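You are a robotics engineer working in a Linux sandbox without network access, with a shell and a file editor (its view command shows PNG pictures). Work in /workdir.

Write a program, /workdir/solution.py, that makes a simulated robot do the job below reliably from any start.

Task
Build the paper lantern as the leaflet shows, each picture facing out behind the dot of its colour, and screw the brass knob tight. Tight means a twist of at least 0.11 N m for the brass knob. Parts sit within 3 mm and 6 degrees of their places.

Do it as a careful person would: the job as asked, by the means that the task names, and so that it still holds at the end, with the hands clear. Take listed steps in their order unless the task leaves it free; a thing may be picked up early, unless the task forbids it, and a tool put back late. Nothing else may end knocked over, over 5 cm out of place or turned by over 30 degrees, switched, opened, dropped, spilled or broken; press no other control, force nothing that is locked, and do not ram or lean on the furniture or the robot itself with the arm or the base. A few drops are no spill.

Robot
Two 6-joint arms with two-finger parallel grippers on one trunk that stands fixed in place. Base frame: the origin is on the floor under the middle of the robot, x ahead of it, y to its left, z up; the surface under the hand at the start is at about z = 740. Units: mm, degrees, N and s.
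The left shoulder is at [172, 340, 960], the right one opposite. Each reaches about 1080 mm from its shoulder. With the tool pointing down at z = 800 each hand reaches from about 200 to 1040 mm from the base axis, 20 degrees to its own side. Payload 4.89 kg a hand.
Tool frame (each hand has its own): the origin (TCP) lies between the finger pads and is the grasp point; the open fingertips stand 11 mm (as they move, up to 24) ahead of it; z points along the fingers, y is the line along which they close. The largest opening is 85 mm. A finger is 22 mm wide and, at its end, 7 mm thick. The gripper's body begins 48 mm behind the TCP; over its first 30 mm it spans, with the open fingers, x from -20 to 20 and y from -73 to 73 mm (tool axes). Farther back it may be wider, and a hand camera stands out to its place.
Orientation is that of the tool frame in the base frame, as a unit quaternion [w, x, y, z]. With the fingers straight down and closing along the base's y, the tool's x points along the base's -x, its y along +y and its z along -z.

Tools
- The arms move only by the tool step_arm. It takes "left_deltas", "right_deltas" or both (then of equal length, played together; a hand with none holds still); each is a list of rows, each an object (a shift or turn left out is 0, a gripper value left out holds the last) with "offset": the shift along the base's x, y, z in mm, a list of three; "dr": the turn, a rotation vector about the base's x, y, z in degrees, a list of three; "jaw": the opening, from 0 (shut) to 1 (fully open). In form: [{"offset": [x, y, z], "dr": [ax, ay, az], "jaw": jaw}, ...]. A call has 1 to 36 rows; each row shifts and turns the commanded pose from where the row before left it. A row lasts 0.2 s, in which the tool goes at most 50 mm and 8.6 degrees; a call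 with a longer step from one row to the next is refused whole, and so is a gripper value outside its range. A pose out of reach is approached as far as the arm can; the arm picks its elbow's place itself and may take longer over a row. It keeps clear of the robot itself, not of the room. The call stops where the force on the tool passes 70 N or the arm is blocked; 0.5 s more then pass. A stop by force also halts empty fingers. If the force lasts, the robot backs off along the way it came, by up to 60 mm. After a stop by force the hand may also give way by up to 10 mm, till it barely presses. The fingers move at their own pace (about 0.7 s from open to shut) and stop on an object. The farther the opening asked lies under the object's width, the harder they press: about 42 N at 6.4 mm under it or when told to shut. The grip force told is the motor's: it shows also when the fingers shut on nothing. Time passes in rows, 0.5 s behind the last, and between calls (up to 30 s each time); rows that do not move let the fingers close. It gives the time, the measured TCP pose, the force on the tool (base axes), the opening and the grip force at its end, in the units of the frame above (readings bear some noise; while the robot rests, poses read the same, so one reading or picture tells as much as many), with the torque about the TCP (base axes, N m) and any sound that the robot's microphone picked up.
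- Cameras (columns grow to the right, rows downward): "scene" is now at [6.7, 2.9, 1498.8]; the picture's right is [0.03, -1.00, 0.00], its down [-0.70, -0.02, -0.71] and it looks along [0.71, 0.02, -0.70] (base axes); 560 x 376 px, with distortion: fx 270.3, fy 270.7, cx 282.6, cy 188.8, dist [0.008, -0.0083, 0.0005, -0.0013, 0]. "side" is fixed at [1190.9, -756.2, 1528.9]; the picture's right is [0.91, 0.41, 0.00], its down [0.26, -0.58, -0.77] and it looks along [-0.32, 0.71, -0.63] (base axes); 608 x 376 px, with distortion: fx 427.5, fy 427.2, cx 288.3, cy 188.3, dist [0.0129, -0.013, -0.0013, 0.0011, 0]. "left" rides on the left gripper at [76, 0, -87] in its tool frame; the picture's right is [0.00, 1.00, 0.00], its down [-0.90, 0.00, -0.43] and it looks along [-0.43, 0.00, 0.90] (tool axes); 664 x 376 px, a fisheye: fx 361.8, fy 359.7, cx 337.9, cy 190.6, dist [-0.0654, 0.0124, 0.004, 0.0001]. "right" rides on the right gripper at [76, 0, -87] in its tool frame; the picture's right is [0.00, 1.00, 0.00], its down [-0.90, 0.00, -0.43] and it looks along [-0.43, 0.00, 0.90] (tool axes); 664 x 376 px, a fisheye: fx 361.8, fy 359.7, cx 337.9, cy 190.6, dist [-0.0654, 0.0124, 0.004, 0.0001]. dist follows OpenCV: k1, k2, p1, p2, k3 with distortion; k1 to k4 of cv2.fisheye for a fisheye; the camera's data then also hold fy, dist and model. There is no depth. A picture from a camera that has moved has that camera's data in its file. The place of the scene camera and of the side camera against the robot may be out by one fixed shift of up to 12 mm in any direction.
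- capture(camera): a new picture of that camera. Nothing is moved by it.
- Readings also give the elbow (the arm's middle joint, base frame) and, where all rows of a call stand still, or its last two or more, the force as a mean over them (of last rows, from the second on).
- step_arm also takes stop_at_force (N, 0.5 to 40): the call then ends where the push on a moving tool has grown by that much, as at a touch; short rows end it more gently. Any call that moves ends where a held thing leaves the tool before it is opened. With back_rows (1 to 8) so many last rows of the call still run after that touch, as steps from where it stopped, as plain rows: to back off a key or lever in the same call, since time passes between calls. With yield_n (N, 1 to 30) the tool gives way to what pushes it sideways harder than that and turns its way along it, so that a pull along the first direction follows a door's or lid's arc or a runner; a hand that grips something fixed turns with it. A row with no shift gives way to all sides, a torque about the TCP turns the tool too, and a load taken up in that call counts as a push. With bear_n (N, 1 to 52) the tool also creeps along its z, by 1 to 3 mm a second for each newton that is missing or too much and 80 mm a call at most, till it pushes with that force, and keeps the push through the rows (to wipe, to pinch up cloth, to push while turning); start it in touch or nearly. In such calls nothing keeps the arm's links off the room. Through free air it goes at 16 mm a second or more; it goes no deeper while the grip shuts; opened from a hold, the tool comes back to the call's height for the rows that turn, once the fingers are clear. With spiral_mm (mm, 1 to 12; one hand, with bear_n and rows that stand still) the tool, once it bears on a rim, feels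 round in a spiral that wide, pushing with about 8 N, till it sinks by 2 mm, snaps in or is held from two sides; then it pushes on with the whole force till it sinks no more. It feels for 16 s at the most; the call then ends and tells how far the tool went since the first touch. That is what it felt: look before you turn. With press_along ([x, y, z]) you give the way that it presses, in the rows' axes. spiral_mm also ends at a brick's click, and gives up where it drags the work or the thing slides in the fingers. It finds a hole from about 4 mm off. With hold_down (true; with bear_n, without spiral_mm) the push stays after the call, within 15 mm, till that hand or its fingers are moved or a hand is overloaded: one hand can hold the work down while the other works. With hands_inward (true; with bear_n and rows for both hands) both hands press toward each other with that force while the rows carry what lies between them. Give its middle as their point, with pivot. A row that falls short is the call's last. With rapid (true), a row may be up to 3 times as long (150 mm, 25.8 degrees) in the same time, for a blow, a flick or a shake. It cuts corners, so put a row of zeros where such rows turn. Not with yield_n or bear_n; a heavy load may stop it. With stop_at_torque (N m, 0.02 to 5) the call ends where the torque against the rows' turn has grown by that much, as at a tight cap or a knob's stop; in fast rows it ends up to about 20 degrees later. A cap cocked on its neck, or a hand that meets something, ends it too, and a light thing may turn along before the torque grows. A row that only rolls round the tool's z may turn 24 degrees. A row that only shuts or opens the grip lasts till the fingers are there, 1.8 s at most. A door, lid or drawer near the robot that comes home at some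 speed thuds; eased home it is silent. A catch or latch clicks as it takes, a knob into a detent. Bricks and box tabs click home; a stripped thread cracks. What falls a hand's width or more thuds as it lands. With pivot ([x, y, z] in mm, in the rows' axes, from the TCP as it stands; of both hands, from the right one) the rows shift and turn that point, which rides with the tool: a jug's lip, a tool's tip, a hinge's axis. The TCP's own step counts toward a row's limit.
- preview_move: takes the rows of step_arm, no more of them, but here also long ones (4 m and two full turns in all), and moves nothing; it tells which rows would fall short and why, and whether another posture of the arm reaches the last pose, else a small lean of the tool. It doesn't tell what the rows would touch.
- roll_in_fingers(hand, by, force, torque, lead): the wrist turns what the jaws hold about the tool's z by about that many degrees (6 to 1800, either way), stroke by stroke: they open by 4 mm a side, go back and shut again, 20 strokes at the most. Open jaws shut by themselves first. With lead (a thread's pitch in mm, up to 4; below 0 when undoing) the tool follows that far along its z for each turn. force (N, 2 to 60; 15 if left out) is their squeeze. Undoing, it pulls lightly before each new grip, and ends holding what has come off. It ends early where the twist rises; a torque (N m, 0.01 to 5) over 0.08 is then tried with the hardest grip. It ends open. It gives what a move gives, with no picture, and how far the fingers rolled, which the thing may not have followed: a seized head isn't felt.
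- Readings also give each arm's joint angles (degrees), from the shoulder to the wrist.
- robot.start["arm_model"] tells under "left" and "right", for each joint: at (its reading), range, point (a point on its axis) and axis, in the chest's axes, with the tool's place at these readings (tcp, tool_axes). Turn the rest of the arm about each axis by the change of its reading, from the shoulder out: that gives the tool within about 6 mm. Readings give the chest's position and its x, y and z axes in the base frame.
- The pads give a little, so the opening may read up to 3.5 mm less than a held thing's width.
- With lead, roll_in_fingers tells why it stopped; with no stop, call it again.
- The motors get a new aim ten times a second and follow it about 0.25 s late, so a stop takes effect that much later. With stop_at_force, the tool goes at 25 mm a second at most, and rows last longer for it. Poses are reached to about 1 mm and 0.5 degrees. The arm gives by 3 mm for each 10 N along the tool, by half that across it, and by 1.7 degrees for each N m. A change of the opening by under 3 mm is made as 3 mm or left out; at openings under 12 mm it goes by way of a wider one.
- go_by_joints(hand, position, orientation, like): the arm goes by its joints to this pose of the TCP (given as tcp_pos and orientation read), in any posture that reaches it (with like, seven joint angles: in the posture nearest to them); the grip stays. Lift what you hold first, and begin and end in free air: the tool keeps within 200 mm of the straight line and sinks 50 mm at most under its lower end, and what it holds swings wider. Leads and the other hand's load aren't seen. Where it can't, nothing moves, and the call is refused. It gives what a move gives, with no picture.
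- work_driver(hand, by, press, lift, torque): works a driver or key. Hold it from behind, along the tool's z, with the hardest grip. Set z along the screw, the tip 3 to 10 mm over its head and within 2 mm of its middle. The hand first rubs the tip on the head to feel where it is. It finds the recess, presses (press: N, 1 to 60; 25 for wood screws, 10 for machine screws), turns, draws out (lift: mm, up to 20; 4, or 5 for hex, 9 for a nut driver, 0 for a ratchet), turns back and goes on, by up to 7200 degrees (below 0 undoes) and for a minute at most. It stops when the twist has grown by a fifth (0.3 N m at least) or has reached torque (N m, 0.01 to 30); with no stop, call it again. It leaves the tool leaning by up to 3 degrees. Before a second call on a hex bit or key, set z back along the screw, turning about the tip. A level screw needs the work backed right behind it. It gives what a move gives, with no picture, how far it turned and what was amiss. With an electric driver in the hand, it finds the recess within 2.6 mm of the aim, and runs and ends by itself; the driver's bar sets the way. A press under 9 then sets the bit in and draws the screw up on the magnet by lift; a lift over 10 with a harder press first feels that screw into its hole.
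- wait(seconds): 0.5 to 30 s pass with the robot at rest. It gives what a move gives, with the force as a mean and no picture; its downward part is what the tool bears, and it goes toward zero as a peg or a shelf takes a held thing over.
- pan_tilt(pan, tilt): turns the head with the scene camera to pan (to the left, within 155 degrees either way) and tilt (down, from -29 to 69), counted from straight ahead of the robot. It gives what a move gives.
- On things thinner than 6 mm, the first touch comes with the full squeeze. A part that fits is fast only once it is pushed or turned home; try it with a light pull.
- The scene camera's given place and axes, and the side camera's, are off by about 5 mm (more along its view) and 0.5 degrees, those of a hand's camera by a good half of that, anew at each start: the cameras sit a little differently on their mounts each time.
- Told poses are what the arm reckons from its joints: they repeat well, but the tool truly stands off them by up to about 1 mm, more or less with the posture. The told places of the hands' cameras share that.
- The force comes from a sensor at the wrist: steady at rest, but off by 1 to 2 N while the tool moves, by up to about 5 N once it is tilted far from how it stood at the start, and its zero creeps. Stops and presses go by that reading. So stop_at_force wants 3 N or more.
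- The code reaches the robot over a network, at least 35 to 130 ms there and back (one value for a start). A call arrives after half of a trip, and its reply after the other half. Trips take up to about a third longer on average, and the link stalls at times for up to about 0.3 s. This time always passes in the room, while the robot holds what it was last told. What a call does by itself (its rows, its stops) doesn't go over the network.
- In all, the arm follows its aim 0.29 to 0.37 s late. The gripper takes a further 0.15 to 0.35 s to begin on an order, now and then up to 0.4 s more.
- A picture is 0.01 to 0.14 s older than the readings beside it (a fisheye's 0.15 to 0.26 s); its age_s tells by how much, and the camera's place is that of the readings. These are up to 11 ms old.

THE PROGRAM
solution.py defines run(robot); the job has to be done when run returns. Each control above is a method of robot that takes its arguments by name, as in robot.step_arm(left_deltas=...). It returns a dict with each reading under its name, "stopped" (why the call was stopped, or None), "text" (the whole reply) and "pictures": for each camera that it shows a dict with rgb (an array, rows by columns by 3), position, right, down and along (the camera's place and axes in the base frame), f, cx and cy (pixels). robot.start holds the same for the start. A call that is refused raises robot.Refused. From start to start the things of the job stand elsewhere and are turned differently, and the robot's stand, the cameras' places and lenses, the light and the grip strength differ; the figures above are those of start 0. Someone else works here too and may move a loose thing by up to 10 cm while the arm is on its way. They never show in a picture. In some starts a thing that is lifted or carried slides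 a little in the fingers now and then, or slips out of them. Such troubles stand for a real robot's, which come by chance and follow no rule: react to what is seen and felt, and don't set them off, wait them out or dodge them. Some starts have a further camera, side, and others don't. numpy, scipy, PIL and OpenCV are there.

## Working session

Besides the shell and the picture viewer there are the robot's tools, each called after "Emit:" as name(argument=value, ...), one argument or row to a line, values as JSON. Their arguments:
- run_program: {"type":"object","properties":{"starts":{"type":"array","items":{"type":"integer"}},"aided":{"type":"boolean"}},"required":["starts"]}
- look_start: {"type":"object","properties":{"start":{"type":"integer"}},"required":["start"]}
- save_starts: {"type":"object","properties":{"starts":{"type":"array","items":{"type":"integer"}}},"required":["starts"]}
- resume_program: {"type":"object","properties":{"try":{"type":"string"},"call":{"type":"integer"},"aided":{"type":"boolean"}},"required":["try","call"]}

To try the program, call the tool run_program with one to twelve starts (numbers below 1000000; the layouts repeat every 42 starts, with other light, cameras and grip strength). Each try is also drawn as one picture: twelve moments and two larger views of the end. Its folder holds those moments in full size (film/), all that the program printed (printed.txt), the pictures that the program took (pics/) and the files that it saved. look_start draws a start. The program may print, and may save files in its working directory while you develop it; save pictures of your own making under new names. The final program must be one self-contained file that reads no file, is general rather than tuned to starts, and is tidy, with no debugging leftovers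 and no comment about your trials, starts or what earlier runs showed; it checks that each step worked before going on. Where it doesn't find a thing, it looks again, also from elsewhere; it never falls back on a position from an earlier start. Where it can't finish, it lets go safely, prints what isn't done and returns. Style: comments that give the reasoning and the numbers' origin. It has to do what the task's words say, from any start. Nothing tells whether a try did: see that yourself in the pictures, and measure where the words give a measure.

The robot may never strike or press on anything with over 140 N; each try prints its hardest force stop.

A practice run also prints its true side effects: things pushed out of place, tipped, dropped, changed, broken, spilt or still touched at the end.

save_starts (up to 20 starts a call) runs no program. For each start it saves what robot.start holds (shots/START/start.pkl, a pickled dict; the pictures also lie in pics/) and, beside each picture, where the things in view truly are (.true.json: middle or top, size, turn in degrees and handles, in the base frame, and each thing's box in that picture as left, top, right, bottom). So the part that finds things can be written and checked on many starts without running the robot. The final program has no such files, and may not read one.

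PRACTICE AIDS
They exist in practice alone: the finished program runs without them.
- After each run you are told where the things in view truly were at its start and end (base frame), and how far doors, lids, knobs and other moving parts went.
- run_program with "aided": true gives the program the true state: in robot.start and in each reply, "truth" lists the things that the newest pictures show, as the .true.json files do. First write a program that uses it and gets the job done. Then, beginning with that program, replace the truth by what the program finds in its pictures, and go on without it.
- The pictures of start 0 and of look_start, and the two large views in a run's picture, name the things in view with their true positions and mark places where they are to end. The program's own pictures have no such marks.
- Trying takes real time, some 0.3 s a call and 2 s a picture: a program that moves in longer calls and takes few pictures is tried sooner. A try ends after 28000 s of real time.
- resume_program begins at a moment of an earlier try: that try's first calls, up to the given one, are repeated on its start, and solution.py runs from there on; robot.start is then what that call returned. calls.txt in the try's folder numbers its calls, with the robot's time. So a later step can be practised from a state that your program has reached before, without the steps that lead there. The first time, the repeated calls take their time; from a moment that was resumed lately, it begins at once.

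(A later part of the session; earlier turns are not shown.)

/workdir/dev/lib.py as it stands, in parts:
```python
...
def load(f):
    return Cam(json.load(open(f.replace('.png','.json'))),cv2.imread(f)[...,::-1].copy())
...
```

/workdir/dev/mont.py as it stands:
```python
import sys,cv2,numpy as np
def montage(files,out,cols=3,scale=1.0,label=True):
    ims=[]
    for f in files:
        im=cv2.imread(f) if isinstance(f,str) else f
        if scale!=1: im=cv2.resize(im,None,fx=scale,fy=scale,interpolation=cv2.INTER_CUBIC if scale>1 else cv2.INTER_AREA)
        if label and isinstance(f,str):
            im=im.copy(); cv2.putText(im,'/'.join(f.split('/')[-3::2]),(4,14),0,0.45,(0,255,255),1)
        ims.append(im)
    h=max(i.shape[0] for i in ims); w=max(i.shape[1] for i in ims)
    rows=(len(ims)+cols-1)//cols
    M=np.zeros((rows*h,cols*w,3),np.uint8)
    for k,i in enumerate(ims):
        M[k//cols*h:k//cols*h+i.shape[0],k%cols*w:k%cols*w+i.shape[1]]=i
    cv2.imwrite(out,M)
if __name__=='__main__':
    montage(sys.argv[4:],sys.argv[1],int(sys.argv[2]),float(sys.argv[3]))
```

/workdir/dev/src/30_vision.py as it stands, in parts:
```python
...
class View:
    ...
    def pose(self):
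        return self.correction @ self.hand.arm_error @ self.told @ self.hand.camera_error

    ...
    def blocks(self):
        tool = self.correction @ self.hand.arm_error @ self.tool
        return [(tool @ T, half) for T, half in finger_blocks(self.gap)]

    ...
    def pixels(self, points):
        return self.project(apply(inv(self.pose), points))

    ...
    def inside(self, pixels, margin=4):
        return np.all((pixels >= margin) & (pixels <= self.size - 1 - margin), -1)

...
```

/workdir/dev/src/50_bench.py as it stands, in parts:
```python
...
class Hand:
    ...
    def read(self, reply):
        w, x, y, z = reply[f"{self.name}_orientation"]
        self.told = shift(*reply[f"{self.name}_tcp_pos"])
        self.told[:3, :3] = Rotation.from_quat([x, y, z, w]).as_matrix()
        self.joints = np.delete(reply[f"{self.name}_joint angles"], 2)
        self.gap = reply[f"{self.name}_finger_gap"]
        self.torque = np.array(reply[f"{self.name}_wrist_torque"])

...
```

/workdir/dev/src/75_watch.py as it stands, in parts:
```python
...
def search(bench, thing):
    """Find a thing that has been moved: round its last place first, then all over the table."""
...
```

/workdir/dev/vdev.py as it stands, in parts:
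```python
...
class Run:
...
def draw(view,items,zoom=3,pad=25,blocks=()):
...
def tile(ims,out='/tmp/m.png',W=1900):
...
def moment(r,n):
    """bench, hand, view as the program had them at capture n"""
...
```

```bash
cd /workdir/runs; grep -v 'tip err' 024_start446/log.txt | awk '/choose knob/{c++} c>=2' | cut -c1-190 | sed -n '1,48p'
```

```text
== choose knob [955.8 194.6 754.9]  left lean -68 cost 3.9 SEAT 0.1s
#282 t=620  left_deltas=18 rows -> [939.4, 203.4, 832.9] F[-0.4, 0.1, 2.0] T[0.07, 0.1, 0.01] gap 42.8/0.1  
#283 capture left
   confirm knob (0.4 1.2 1.7|1.5 0.0 -0.3) sup 0.85 T[brass d[-0.6  1.7  0.2] yaw 119.0/154 tilt 103/103.0]
#284 t=621  left_deltas=3 rows -> [937.1, 204.9, 830.4] F[0.1, 0.4, 2.2] T[0.05, 0.15, -0.04] gap 42.8/0.0  
#285 t=625  left_deltas=14 rows stop_at_force=6.0 -> [937.1, 204.9, 769.9] F[-0.4, 0.5, 2.5] T[0.04, 0.15, -0.03] gap 42.8/0.1  
#286 capture left
   confirm knob (0.0 0.2 0.1|1.5 -0.0 -0.4) sup 0.84 T[brass d[-0.8  1.5  0.2] yaw 119.0/155 tilt 103/103.0]
#287 t=626  left_deltas=3 rows -> [938.2, 203.8, 767.8] F[-0.8, 0.7, 2.0] T[-0.01, 0.05, -0.04] gap 42.8/0.2  
#288 t=628  left_deltas=1 rows -> [938.2, 203.9, 767.9] F[-0.8, 0.9, 1.9] T[-0.03, 0.04, -0.03] gap 24.8/38.3  
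#289 t=632  left_deltas=15 rows stop_at_force=20 -> [937.6, 204.0, 833.7] F[0.3, 0.2, 1.0] T[0.04, 0.17, -0.05] gap 24.8/37.8  
#290 t=639  left_deltas=31 rows -> [841.8, 64.1, 968.2] F[-0.4, -0.3, 2.3] T[0.4, 0.16, 0.04] gap 24.8/38.8  
#291 capture left
   lantern (0.0 0.0 0.0|0.0 0.0 -0.0) sup 0.00
   grip knob (0.1 0.6 0.3|-0.1 1.7 -0.1) sup 0.75 0.81 T[brass d[-0.9  0.4  1.9] yaw 129.0/120 tilt 0/1.6]
   follow lid True moved (-0.6 -0.2 0.1|-0.1 0.0 0.6) off (-0.7 0.2 0.6|-0.2 -0.2 0.7) sup 0.76 0.76 T[lantern d[-0.7  0.2 -0.4] yaw 90.0/1 tilt 0/0.2]
#292 t=642  left_deltas=10 rows stop_at_force=4.0 -> [841.8, 63.5, 925.8] F[-1.0, -1.0, 1.9] T[0.39, 0.1, 0.16] gap 24.8/38.6  
#293 t=643  left_deltas=3 rows stop_at_force=4.0 -> [841.8, 64.5, 924.4] F[-1.2, -1.2, 1.1] T[0.32, 0.04, 0.21] gap 24.8/38.0  
#294 t=646  left_deltas=11 rows stop_at_force=4.0 -> [841.8, 64.5, 920.5] F[-0.8, -1.0, 3.4] T[0.39, 0.12, 0.11] gap 24.4/38.4 stopped in row 8 (left hand): TOUCH 
#295 t=647  left_deltas=3 rows -> [842.2, 64.5, 929.4] F[-0.7, -1.1, 0.3] T[0.27, 0.04, 0.1] gap 24.4/38.1  
#296 capture left
   lantern (0.0 0.0 0.0|0.0 0.0 -0.0) sup 0.00
   grip knob (0.6 0.1 0.5|-0.1 0.1 -0.1) sup 0.76 0.81 T[brass d[-0.7  1.3  3.1] yaw 130.0/120 tilt 1/0.4]
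   follow lid False moved (0.0 0.0 0.0|0.0 0.0 0.0) off (-0.7 0.2 0.6|-0.2 -0.2 0.7) sup 0.50 0.46 T[lantern d[-0.7 -0.8 -8.4] yaw 90.0/1 tilt 1/0.2]
#297 t=648  left_deltas=2 rows stop_at_force=4.0 -> [841.9, 63.0, 925.4] F[-0.9, -0.5, 1.3] T[0.34, 0.1, 0.11] gap 24.4/37.2  
#298 t=650  left_deltas=3 rows stop_at_force=4.0 -> [842.2, 63.2, 923.9] F[-1.5, 0.0, 1.6] T[0.36, 0.1, 0.15] gap 24.4/37.7  
#299 t=652  left_deltas=11 rows stop_at_force=4.0 -> [842.1, 63.5, 920.3] F[-1.2, 0.0, 4.0] T[0.39, 0.12, 0.12] gap 24.4/38.4 stopped in row 7 (left hand): TOUCH 
#300 t=653  left_deltas=3 rows -> [842.2, 63.4, 928.6] F[-1.4, -0.8, 1.2] T[0.36, 0.07, 0.16] gap 24.4/37.8  
#301 t=654  left_deltas=2 rows stop_at_force=4.0 -> [843.2, 63.3, 925.5] F[-1.9, -0.9, 1.7] T[0.39, 0.06, 0.22] gap 24.4/37.9  
#302 t=656  left_deltas=3 rows stop_at_force=4.0 -> [842.3, 64.4, 923.8] F[-1.3, -0.5, 1.4] T[0.36, 0.08, 0.14] gap 24.4/37.9  
#303 t=658  left_deltas=11 rows stop_at_force=4.0 -> [842.6, 64.1, 920.6] F[-1.3, -0.9, 3.2] T[0.36, 0.08, 0.12] gap 24.4/38.1 stopped in row 8 (left hand): TOUCH 
#304 t=659  left_deltas=3 rows -> [842.6, 64.0, 928.3] F[-2.0, -1.1, 1.5] T[0.42, 0.05, 0.26] gap 24.4/37.7  
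#305 t=660  left_deltas=2 rows stop_at_force=4.0 -> [841.7, 62.9, 925.8] F[-1.3, -0.7, 1.5] T[0.37, 0.09, 0.15] gap 24.4/38.1  
#306 t=662  left_deltas=4 rows stop_at_force=4.0 -> [841.1, 63.1, 923.6] F[-1.0, -0.8, 1.5] T[0.4, 0.1, 0.13] gap 24.4/38.2  
#307 t=664  left_deltas=10 rows stop_at_force=4.0 -> [841.5, 63.2, 920.5] F[-1.6, -1.0, 3.4] T[0.44, 0.08, 0.24] gap 24.4/37.8 stopped in row 7 (left hand): TOUCH 
#308 t=665  left_deltas=3 rows -> [841.3, 63.1, 928.3] F[-0.9, -0.8, 1.0] T[0.35, 0.06, 0.1] gap 24.4/37.8  
#309 t=666  left_deltas=2 rows stop_at_force=4.0 -> [842.4, 62.4, 926.2] F[-1.5, -1.4, 1.5] T[0.42, 0.07, 0.23] gap 24.4/38.0  
#310 t=668  left_deltas=4 rows stop_at_force=4.0 -> [842.4, 62.1, 923.4] F[-1.8, -0.5, 1.7] T[0.4, 0.06, 0.2] gap 24.4/37.9  
#311 t=670  left_deltas=10 rows stop_at_force=4.0 -> [842.7, 63.2, 920.4] F[-0.6, -1.6, 3.6] T[0.5, 0.18, 0.11] gap 24.4/37.9 stopped in row 6 (left hand): TOUCH 
#312 t=671  left_deltas=3 rows -> [842.4, 63.2, 928.2] F[-1.1, -1.1, 1.5] T[0.41, 0.08, 0.16] gap 24.4/38.5  
#313 t=672  left_deltas=2 rows stop_at_force=4.0 -> [842.6, 64.0, 925.9] F[-0.8, -0.4, 1.4] T[0.36, 0.1, 0.09] gap 24.4/38.3  
#314 t=674  left_deltas=4 rows stop_at_force=4.0 -> [841.4, 64.0, 924.4] F[-0.6, -0.2, 1.7] T[0.36, 0.14, 0.05] gap 24.4/38.3  
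#315 t=676  left_deltas=11 rows stop_at_force=4.0 -> [841.6, 64.2, 920.3] F[-1.2, -1.6, 3.0] T[0.38, 0.06, 0.24] gap 24.4/38.1 stopped in row 7 (left hand): TOUCH 
#316 t=677  left_deltas=3 rows -> [841.7, 63.8, 928.2] F[-0.6, -1.2, 1.1] T[0.37, 0.09, 0.11] gap 24.4/37.9  
#317 capture left
   lantern (0.0 0.0 0.0|0.0 0.0 -0.0) sup 0.00
   grip knob (-0.1 -0.1 0.4|0.1 0.2 0.0) sup 0.81 0.79 T[brass d[-1.   0.7  3.3] yaw 130.0/121 tilt 0/0.4]
   follow lid False moved (0.0 0.0 0.0|0.0 0.0 0.0) off (-0.7 0.2 0.6|-0.2 -0.2 0.7) sup 0.48 0.46 T[lantern d[-0.7  0.2 -7.4] yaw 91.0/1 tilt 0/0.2]
```

```bash
cd /workdir/runs; grep -v 'tip err' 024_start397/log.txt | awk '/choose candle/{c++} c>=1' | cut -c1-190 | sed -n '1,26p'
```

```text
== choose candle [1049.2  153.2  740. ]  left lean 50 cost 9.9 SEAT 3.1s
#59 t=146  right_deltas=26 rows -> [330.2, -430.0, 1131.0] F[-1.1, -0.3, 0.3] T[0.05, -0.13, 0.01] gap 85.3/0.1  
#60 t=155  left_deltas=36 rows -> [1043.9, 162.2, 840.5] F[2.7, 1.1, -1.4] T[-0.24, 0.11, -0.28] gap 62.4/0.1  
#61 t=156  left_deltas=2 rows -> [1043.9, 162.3, 840.4] F[2.6, 1.4, -1.4] T[-0.26, 0.09, -0.29] gap 62.4/0.0  
#62 capture left
   confirm candle (-4.7 0.6 0.0|0.0 0.0 0.0) sup 0.62 T[battery d[ 0.5 -1.2  0. ] yaw 101.0/0 tilt 0/0.0]
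#63 t=157  left_deltas=3 rows -> [1038.9, 163.0, 838.6] F[2.8, 0.5, -1.4] T[-0.16, 0.11, -0.26] gap 62.4/0.1  
#64 t=160  left_deltas=13 rows stop_at_force=6.0 -> [1039.7, 162.9, 779.8] F[3.0, 1.5, -1.5] T[-0.29, 0.12, -0.34] gap 62.4/0.1  
#65 capture left
   confirm candle (-0.8 1.3 0.0|0.0 0.0 0.0) sup 0.65 T[battery d[-0.4  0.1  0. ] yaw 101.0/0 tilt 0/0.0]
#66 t=162  left_deltas=3 rows -> [1038.0, 163.9, 777.3] F[2.7, 0.8, -1.7] T[-0.23, 0.06, -0.27] gap 62.4/0.0  
#67 t=164  left_deltas=1 rows -> [1038.0, 163.9, 777.4] F[3.1, 1.2, -0.6] T[-0.22, 0.13, -0.31] gap 37.6/21.3  
#68 t=167  left_deltas=14 rows stop_at_force=20 -> [1038.1, 163.9, 839.9] F[2.7, 1.4, -2.3] T[-0.32, 0.07, -0.32] gap 37.6/20.5  
#69 t=172  left_deltas=19 rows -> [802.8, -40.3, 842.3] F[3.4, 1.6, 0.3] T[-0.09, 0.21, -0.41] gap 37.6/20.6  
#70 capture left
   lantern (0.3 -0.2 0.8|0.1 0.1 0.1) sup 0.91
   grip candle (0.6 -1.0 -0.8|-0.8 -0.4 -0.1) sup 0.53 0.68 T[battery d[ 0.2 -0.5 -0. ] yaw 61.0/-40 tilt 0/0.5]
#71 t=175  left_deltas=9 rows stop_at_force=4.0 -> [802.3, -39.3, 807.0] F[3.6, 1.3, 0.7] T[-0.05, 0.23, -0.43] gap 37.6/20.8  
#72 t=176  left_deltas=4 rows stop_at_force=4.0 -> [802.5, -39.5, 804.9] F[3.6, 1.2, 0.5] T[-0.05, 0.25, -0.42] gap 37.6/20.6  
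#73 t=179  left_deltas=12 rows stop_at_force=4.0 -> [801.8, -39.8, 798.3] F[3.4, 0.6, 1.3] T[-0.06, 0.24, -0.44] gap 37.6/21.0 stopped in row 10 (left hand): TOUCH 
#74 t=181  left_deltas=8 rows stop_at_force=6.0 -> [801.4, -39.5, 795.8] F[4.0, 0.5, 1.5] T[-0.01, 0.25, -0.49] gap 37.6/20.9 stopped in row 8 (left hand): TOUCH 
#75 t=182  left_deltas=1 rows -> [801.4, -39.4, 795.8] F[4.0, 1.0, 1.0] T[0.0, 0.27, -0.48] gap 62.4/0.1  
#76 t=184  left_deltas=6 rows -> [801.6, -39.2, 842.1] F[3.7, 1.1, 0.5] T[-0.08, 0.24, -0.47] gap 62.4/0.1  
#77 capture left
   lantern (0.2 0.1 0.9|0.1 0.1 0.1) sup 0.87
   follow candle False moved (-0.0 0.0 0.0|0.0 0.0 0.0) off (-0.0 0.0 0.0|0.0 0.0 0.0) sup 0.45 0.46 T[battery d[ 0.6 -0.3 -0.5] yaw 61.0/-40 tilt 1/0.0]
```

View /workdir/runs/024_start446/film.png

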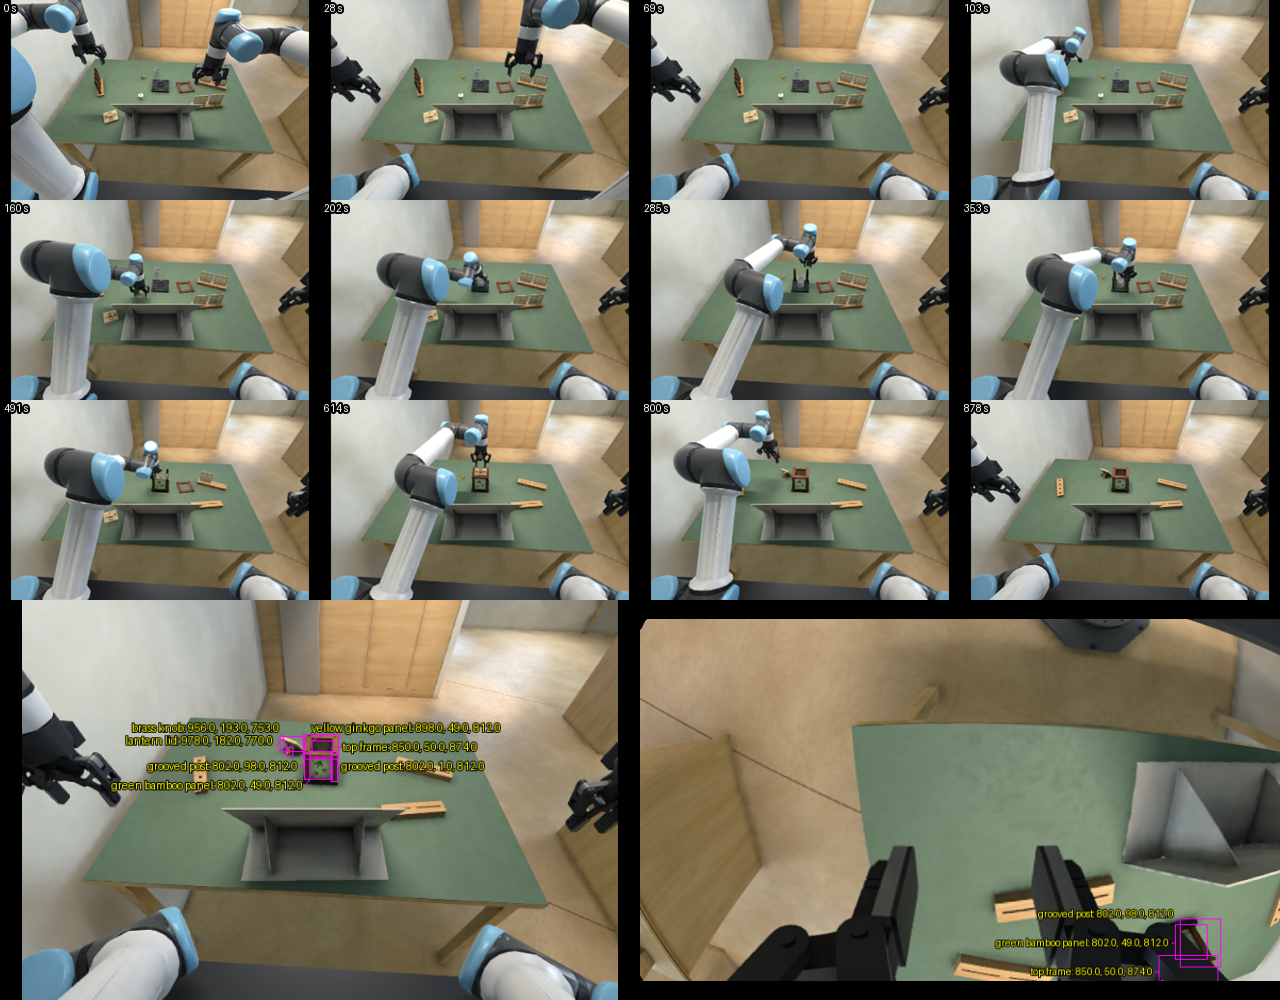

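```bash
cd /workdir/dev; cat > zm.py <<'EOF'
"""zm.py RUN:N:name ... zoomed view of a thing with its outline"""
exec(open('/workdir/dev/vdev.py').read())
ims=[]
for a in sys.argv[2:]:
    name,n,what=a.split(':'); r=Run(name); b,h,v=moment(r,int(n))
    ts=[t for t in b.things if t.name.endswith(what) and v.inside(v.pixels(t.pose[:3,3]),-50)]
    if h.load: h.load.pose=h.pose@inv(h.grip)
    ims.append(draw(v,[(t.kind.shape,t.pose) for t in ts],float(sys.argv[1]),25,b.blocks(*ts)))
tile(ims)
EOF
python zm.py 3 024_start397:62:candle 024_start397:65:candle 024_start397:70:candle 024_start397:77:candle; cd ../runs; grep -h -E 'follow|confirm' 024_*/log.txt | python -c "
import sys,re,collections
D=collections.defaultdict(list)
for l in sys.stdin:
    if l.strip().startswith('!!'): continue
    w=l.split(); m=re.search(r'sup ([\d. ]+)',l); s=list(map(float,m.group(1).split()))
    D[w[0],w[1] if 'panel' not in l[:30] else 'panel'].append(max(s[-2:]) if w[0]=='follow' else s[-1])
for k in sorted(D): print(k,len(D[k]),sorted(D[k])[:9])
"
```

```text
('confirm', 'candle') 16 [0.62, 0.65, 0.77, 0.82, 0.84, 0.84, 0.89, 0.9, 0.92]
('confirm', 'chimney') 14 [0.75, 0.84, 0.84, 0.86, 0.87, 0.88, 0.9, 0.91, 0.91]
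('confirm', 'frame') 14 [0.72, 0.8, 0.87, 0.88, 0.88, 0.9, 0.9, 0.94, 0.94]
('confirm', 'knob') 20 [0.74, 0.74, 0.76, 0.78, 0.81, 0.81, 0.81, 0.83, 0.84]
('confirm', 'lid') 16 [0.88, 0.88, 0.88, 0.88, 0.9, 0.9, 0.91, 0.91, 0.92]
('confirm', 'panel') 56 [0.71, 0.77, 0.78, 0.79, 0.79, 0.79, 0.8, 0.8, 0.81]
('confirm', 'post') 56 [0.78, 0.79, 0.82, 0.83, 0.84, 0.84, 0.84, 0.85, 0.85]
('follow', 'candle') 8 [0.46, 0.62, 0.75, 0.77, 0.78, 0.78, 0.78, 0.8]
('follow', 'chimney') 7 [0.88, 0.91, 0.93, 0.94, 0.95, 0.96, 0.96]
('follow', 'frame') 21 [0.77, 0.81, 0.85, 0.86, 0.88, 0.88, 0.9, 0.9, 0.9]
('follow', 'knob') 12 [0.68, 0.71, 0.72, 0.72, 0.73, 0.74, 0.76, 0.76, 0.76]
('follow', 'lid') 26 [0.46, 0.48, 0.48, 0.5, 0.5, 0.64, 0.76, 0.79, 0.79]
('follow', 'panel') 28 [0.81, 0.82, 0.84, 0.87, 0.94, 0.95, 0.95, 0.95, 0.96]
('follow', 'post') 196 [0.0, 0.0, 0.0, 0.0, 0.0, 0.0, 0.0, 0.0, 0.0]
```

View /tmp/m.png

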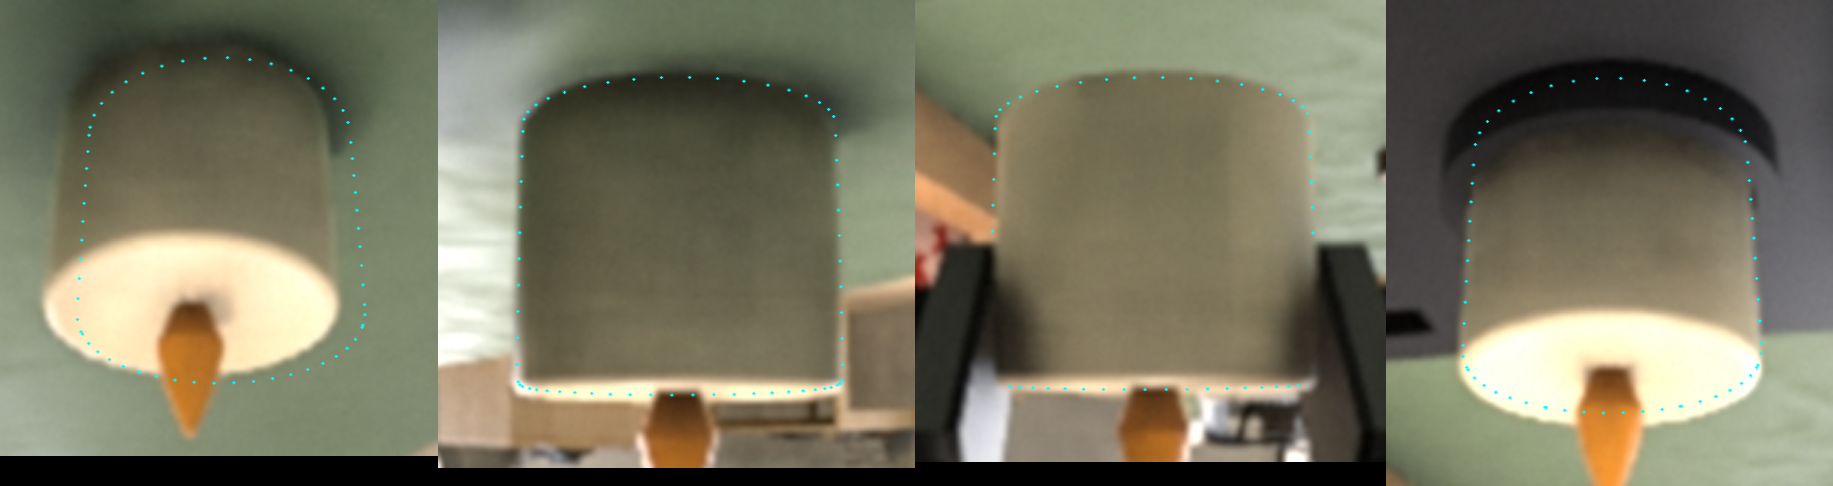

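```bash
cd /workdir; ls; wc -l dev/src/*; cat dev/src/10_geometry.py dev/src/20_arm.py
```

```text
dev
pics
runs
shots
solution.py
start0
   81 dev/src/10_geometry.py
  189 dev/src/20_arm.py
  314 dev/src/30_vision.py
  185 dev/src/40_shapes.py
  208 dev/src/50_bench.py
  154 dev/src/60_grips.py
  205 dev/src/70_survey.py
  119 dev/src/75_watch.py
  133 dev/src/80_moves.py
   67 dev/src/85_knob.py
   48 dev/src/89_job.py
 1703 total
import collections
import functools
import itertools

import cv2
import numpy as np
from scipy import ndimage, optimize
from scipy.spatial.transform import Rotation

# ----------------------------------------------------------------------------
# Poses: 4 x 4 matrices in the base frame, mm and degrees
# ----------------------------------------------------------------------------

UP = np.array([0.0, 0.0, 1.0])


def shift(x=0.0, y=0.0, z=0.0):
    T = np.eye(4)
    T[:3, 3] = x, y, z
    return T


def turn(x=0.0, y=0.0, z=0.0):
    """The turn with this rotation vector."""
    T = np.eye(4)
    T[:3, :3] = Rotation.from_rotvec([x, y, z], degrees=True).as_matrix()
    return T


def inv(T):
    return np.linalg.inv(T)


def apply(T, points):
    return np.asarray(points, float) @ T[:3, :3].T + T[:3, 3]


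def unit(v):
    return v / (np.linalg.norm(v, axis=-1, keepdims=True) + 1e-12)


def rotvec(T):
    return Rotation.from_matrix(T[:3, :3]).as_rotvec(degrees=True)


def yaw_of(T):
    return np.degrees(np.arctan2(T[1, 0], T[0, 0]))


def tilt_of(T):
    return np.degrees(np.arccos(np.clip(T[2, 2], -1, 1)))


def standing(x, y, z, yaw=0.0):
    return shift(x, y, z) @ turn(z=yaw)


def fingers_down(heading=0.0, lean=0.0):
    """Tool turn with the camera behind the fingers as seen along the heading.

    A positive lean swings the fingertips forward along the heading; the line
    along which the fingers close stays level."""
    return turn(z=heading) @ turn(y=180.0 - lean)


def between(A, B, share):
    """The pose that lies this share of the straight way from A to B."""
    T = turn(*(share * rotvec(B @ inv(A)))) @ A
    T[:3, 3] = A[:3, 3] + share * (B[:3, 3] - A[:3, 3])
    return T


def apart(A, B):
    """Distance and angle between two poses."""
    return np.linalg.norm(B[:3, 3] - A[:3, 3]), np.linalg.norm(rotvec(B @ inv(A)))


class Trouble(Exception):
    """A step did not go as planned; the text says what was seen or felt."""


# ----------------------------------------------------------------------------
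# The arms: kinematics, clearance and paths
# ----------------------------------------------------------------------------

TABLE = 740.0
# Link sizes and joint ranges as in robot.start["arm_model"], without its fixed third joint.
UPPER_ARM, FOREARM, SIDE_STEP, WRIST, TOOL = 425.0, 392.0, 134.0, 100.0, 242.0
# The ranges are cut by 5 degrees, and the elbow keeps a bend so that the arm stays in control.
JOINT_LOW = np.array([-165.0, -90.0, 10.0, -61.0, 25.0, -170.0])
JOINT_HIGH = np.array([165.0, 107.0, 159.0, 268.0, 155.0, 170.0])
MARGIN = 25.0  # kept free round a travelling arm, which cuts its corners
NEAREST = SIDE_STEP + 50  # nearer to the first axis, the arm would swing wildly
CAMERA_MOUNT = shift(76, 0, -87) @ turn(y=-25.5) @ turn(z=90)


def fingertip(gap):
    """How far the tips stand ahead of the TCP: they swing on 57 mm links, 24 shut and 11 open."""
    return 24.0 - 57.0 + np.sqrt(57.0 ** 2 - (gap / 2 - 6.0) ** 2)


def hand_balls(gap):
    """Balls (x, y, z, radius) in the tool frame that cover the gripper and its camera."""
    tip, half = fingertip(gap), gap / 2
    balls = [(0, 0, z, 42) for z in (-105, -145, -185, -225, -265)]
    balls += [(82, 0, -100, 28), (50, 0, -115, 24)]
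    for s in (1, -1):
        balls += [(x, s * (half + 3.5), tip - back, 3.6) for x in (-7.5, 0, 7.5) for back in (3.6, 12, 21)]
        balls += [(0, s * (half + 10), tip - 35, 13), (0, s * (half + 18), tip - 52, 16),
                  (0, s * 52, -66, 22), (0, s * 20, -68, 22)]
    return np.array(balls, float)


def box_balls(half, middle=(0, 0, 0)):
    """Balls that fill a box, to stand for a thing in the hand."""
    radius = min(min(half), 12.0)
    axes = [np.linspace(radius - h, h - radius, int((h - radius) // 10) + 1 + (h > radius)) for h in half]
    return np.array([(*np.add(p, middle), radius) for p in itertools.product(*axes)])


class Arm:
    """Closed-form kinematics in the elbow-up posture in which the robot starts."""

    def __init__(self, name):
        self.name = name
        self.side = 1 if name == "left" else -1
        self.foot = np.array([60.0, 420.0 * self.side, 960.0])

    def axes(self, swing):
        azimuth = -self.side * swing
        out = np.stack([np.cos(azimuth), np.sin(azimuth), 0 * azimuth], -1)
        return out, -self.side * np.cross(UP, out)

    def forward(self, joints):
        """Tool poses and balls that cover the links, for rows of joint angles."""
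        q = np.radians(np.atleast_2d(joints))
        out, inward = self.axes(q[:, 0])
        a, b, c, d, e = (v[:, None] for v in (q[:, 1], q[:, 1] + q[:, 2], q[:, 1] + q[:, 2] - q[:, 3],
                                              q[:, 4], q[:, 5]))
        elbow = self.foot + 7 * inward + UPPER_ARM * (out * np.sin(a) + UP * np.cos(a))
        wrist = elbow + FOREARM * (out * np.sin(b) + UP * np.cos(b))
        ahead = out * np.cos(c) - UP * np.sin(c)
        z = inward * np.cos(d) + self.side * np.cross(ahead, inward) * np.sin(d)
        x = -ahead * np.cos(e) + self.side * np.cross(z, ahead) * np.sin(e)
        knuckle = wrist + (SIDE_STEP - 7) * inward
        T = np.tile(np.eye(4), (len(q), 1, 1))
        T[:, :3] = np.stack([x, np.cross(z, x), z, knuckle + WRIST * ahead + TOOL * z], -1)
        links = [(self.foot + 138 * inward, elbow + 131 * inward, 80, 12), (elbow, wrist, 45, 15),
                 (elbow + 20 * inward, elbow + 140 * inward, 62, 4), (wrist - 20 * inward, knuckle, 45, 5),
                 (knuckle - 10 * ahead, knuckle + WRIST * ahead, 42, 4)]
        balls = [np.c_[p + s * (r - p), np.full(len(q), radius)]
                 for p, r, radius, count in links for s in np.linspace(0, 1, count)]
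        return T, np.stack(balls, 1)

    def hub(self, T):
        """The wrist's last joint as seen from the arm's foot, and its distance from the first axis."""
        hub = T[..., :3, 3] - TOOL * T[..., :3, 2] - self.foot
        return hub, np.hypot(hub[..., 0], hub[..., 1])

    def joints(self, T, slack=0.0):
        """Joint angles for a tool pose, or None where it is out of reach or range."""
        z, (hub, radius) = T[:3, 2], self.hub(T)
        if radius < NEAREST:
            return None
        swing = -self.side * np.arctan2(hub[1], hub[0]) - np.arcsin(SIDE_STEP / radius)
        out, inward = self.axes(swing)
        ahead = unit(self.side * np.cross(inward, z))
        wrist = hub - WRIST * ahead
        r, h = wrist @ out, wrist[2]
        cos_elbow = (r * r + h * h - UPPER_ARM ** 2 - FOREARM ** 2) / (2 * UPPER_ARM * FOREARM)
        if abs(cos_elbow) >= 1:
            return None
        elbow = np.arccos(cos_elbow)
        shoulder = np.arctan2(r, h) - np.arctan2(FOREARM * np.sin(elbow), UPPER_ARM + FOREARM * cos_elbow)
        pitch = np.arctan2(-ahead[2], ahead @ out)
        roll = np.arctan2(self.side * np.cross(z, ahead) @ T[:3, 0], -ahead @ T[:3, 0])
        q = np.degrees([swing, shoulder, elbow, shoulder + elbow - pitch, np.arccos(z @ inward), roll])
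        return q if np.all((q >= JOINT_LOW - slack) & (q <= JOINT_HIGH + slack)) else None

    def balls(self, joints, tool_balls):
        T, links = self.forward(joints)
        centres = tool_balls[:, :3] @ T[:, :3, :3].transpose(0, 2, 1) + T[:, None, :3, 3]
        radii = np.broadcast_to(tool_balls[:, 3:], centres.shape[:2] + (1,))
        return np.concatenate([links, np.concatenate([centres, radii], -1)], 1)


class Room:
    """What an arm must keep clear of: solids (pose, half sizes, round or not) and the other arm's balls."""

    def __init__(self, solids, others):
        self.solids = [(inv(T), np.array(half, float), is_round) for T, half, is_round in solids]
        self.others = others

    def clearance(self, balls):
        """The least gap for each set of balls."""
        return self.gaps(balls).min(1)

    def gaps(self, balls):
        centres, radii = balls[..., :3], balls[..., 3]
        squares = ((centres ** 2).sum(-1)[..., None] + (self.others[:, :3] ** 2).sum(-1)
                   - 2 * centres @ self.others[:, :3].T)
        gap = (np.sqrt(np.maximum(squares, 0)) - self.others[:, 3]).min(-1)
        for into, half, is_round in self.solids:
            gap = np.minimum(gap, distance_to_solid(apply(into, centres), half, is_round))
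        return gap - radii


def distance_to_solid(points, half, is_round):
    """From points in its own frame to a box or an upright cylinder; below 0 inside."""
    over = np.abs(points) - half
    if is_round:
        over = np.stack([np.hypot(points[..., 0], points[..., 1]) - half[0], over[..., 2]], -1)
    return np.sqrt((np.maximum(over, 0) ** 2).sum(-1)) + np.minimum(over.max(-1), 0)


def joint_line(a, b, step):
    # The roll moves nothing far from the tool, so it counts for a quarter.
    count = int(np.max(np.abs(b - a) * [1, 1, 1, 0.6, 0.5, 0.25]) / step) + 2
    return np.linspace(a, b, count)


def way_up(arm, T, tool_balls, room):
    """Joint angles along the line straight up from a pose, for as long as that gains room up to the margin."""
    heights = np.arange(0, 81, 10)
    line = list(itertools.takewhile(lambda q: q is not None, (arm.joints(shift(z=z) @ T, 2.0) for z in heights)))
    if not line:
        return []
    gaps = np.minimum(room.clearance(arm.balls(line, tool_balls)), MARGIN)
    return line[:np.argmax(gaps - 0.1 * heights[:len(line)]) + 1]


def find_path(arm, start, goal, tool_balls, room):
    """Joint angles to pass through from start to goal, or None.

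    Where an end lies nearer to something than the margin, the gap has to grow
    from there. A blocked straight way is bent by one or two points, raised
    ones first."""
    ends = room.clearance(arm.balls([start, goal], tool_balls))

    def free(a, b):
        q = joint_line(a, b, 1.2)
        need = MARGIN
        for end, gap in zip((start, goal), ends):
            need = np.minimum(need, gap - 1.5 + 0.8 * np.abs(q - end)[:, :3].max(1))
        return (arm.hub(arm.forward(q)[0])[1].min() >= NEAREST
                and np.all(room.clearance(arm.balls(q, tool_balls)) >= need))

    if free(start, goal):
        return [goal]

    def raised(q, by):
        # Lifting the shoulder raises the hand; the wrist takes the turn back.
        return np.clip(q + [0, -by, 0, -by, 0, 0], JOINT_LOW, JOINT_HIGH)

    rng = np.random.default_rng(0)
    options = []
    for by in (3, 6, 9, 13, 18, 24, 30):
        options += [[raised((start + goal) / 2, by)], [raised(start, by), raised(goal, by)],
                    [raised(start, by)], [raised(goal, by)]]
    for spread in np.linspace(0.3, 1.5, 150):
        options.append([np.clip(raised(start + share * (goal - start), rng.uniform(0, 30))
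                                + spread * rng.normal(0, [12, 8, 15, 15, 8, 10]), JOINT_LOW, JOINT_HIGH)
                        for share in np.sort(rng.uniform(0, 1, rng.integers(1, 3)))])
    for points in options:
        way = [start, *points, goal]
        if all(free(a, b) for a, b in zip(way, way[1:])):
            return way[1:]
    return None
```

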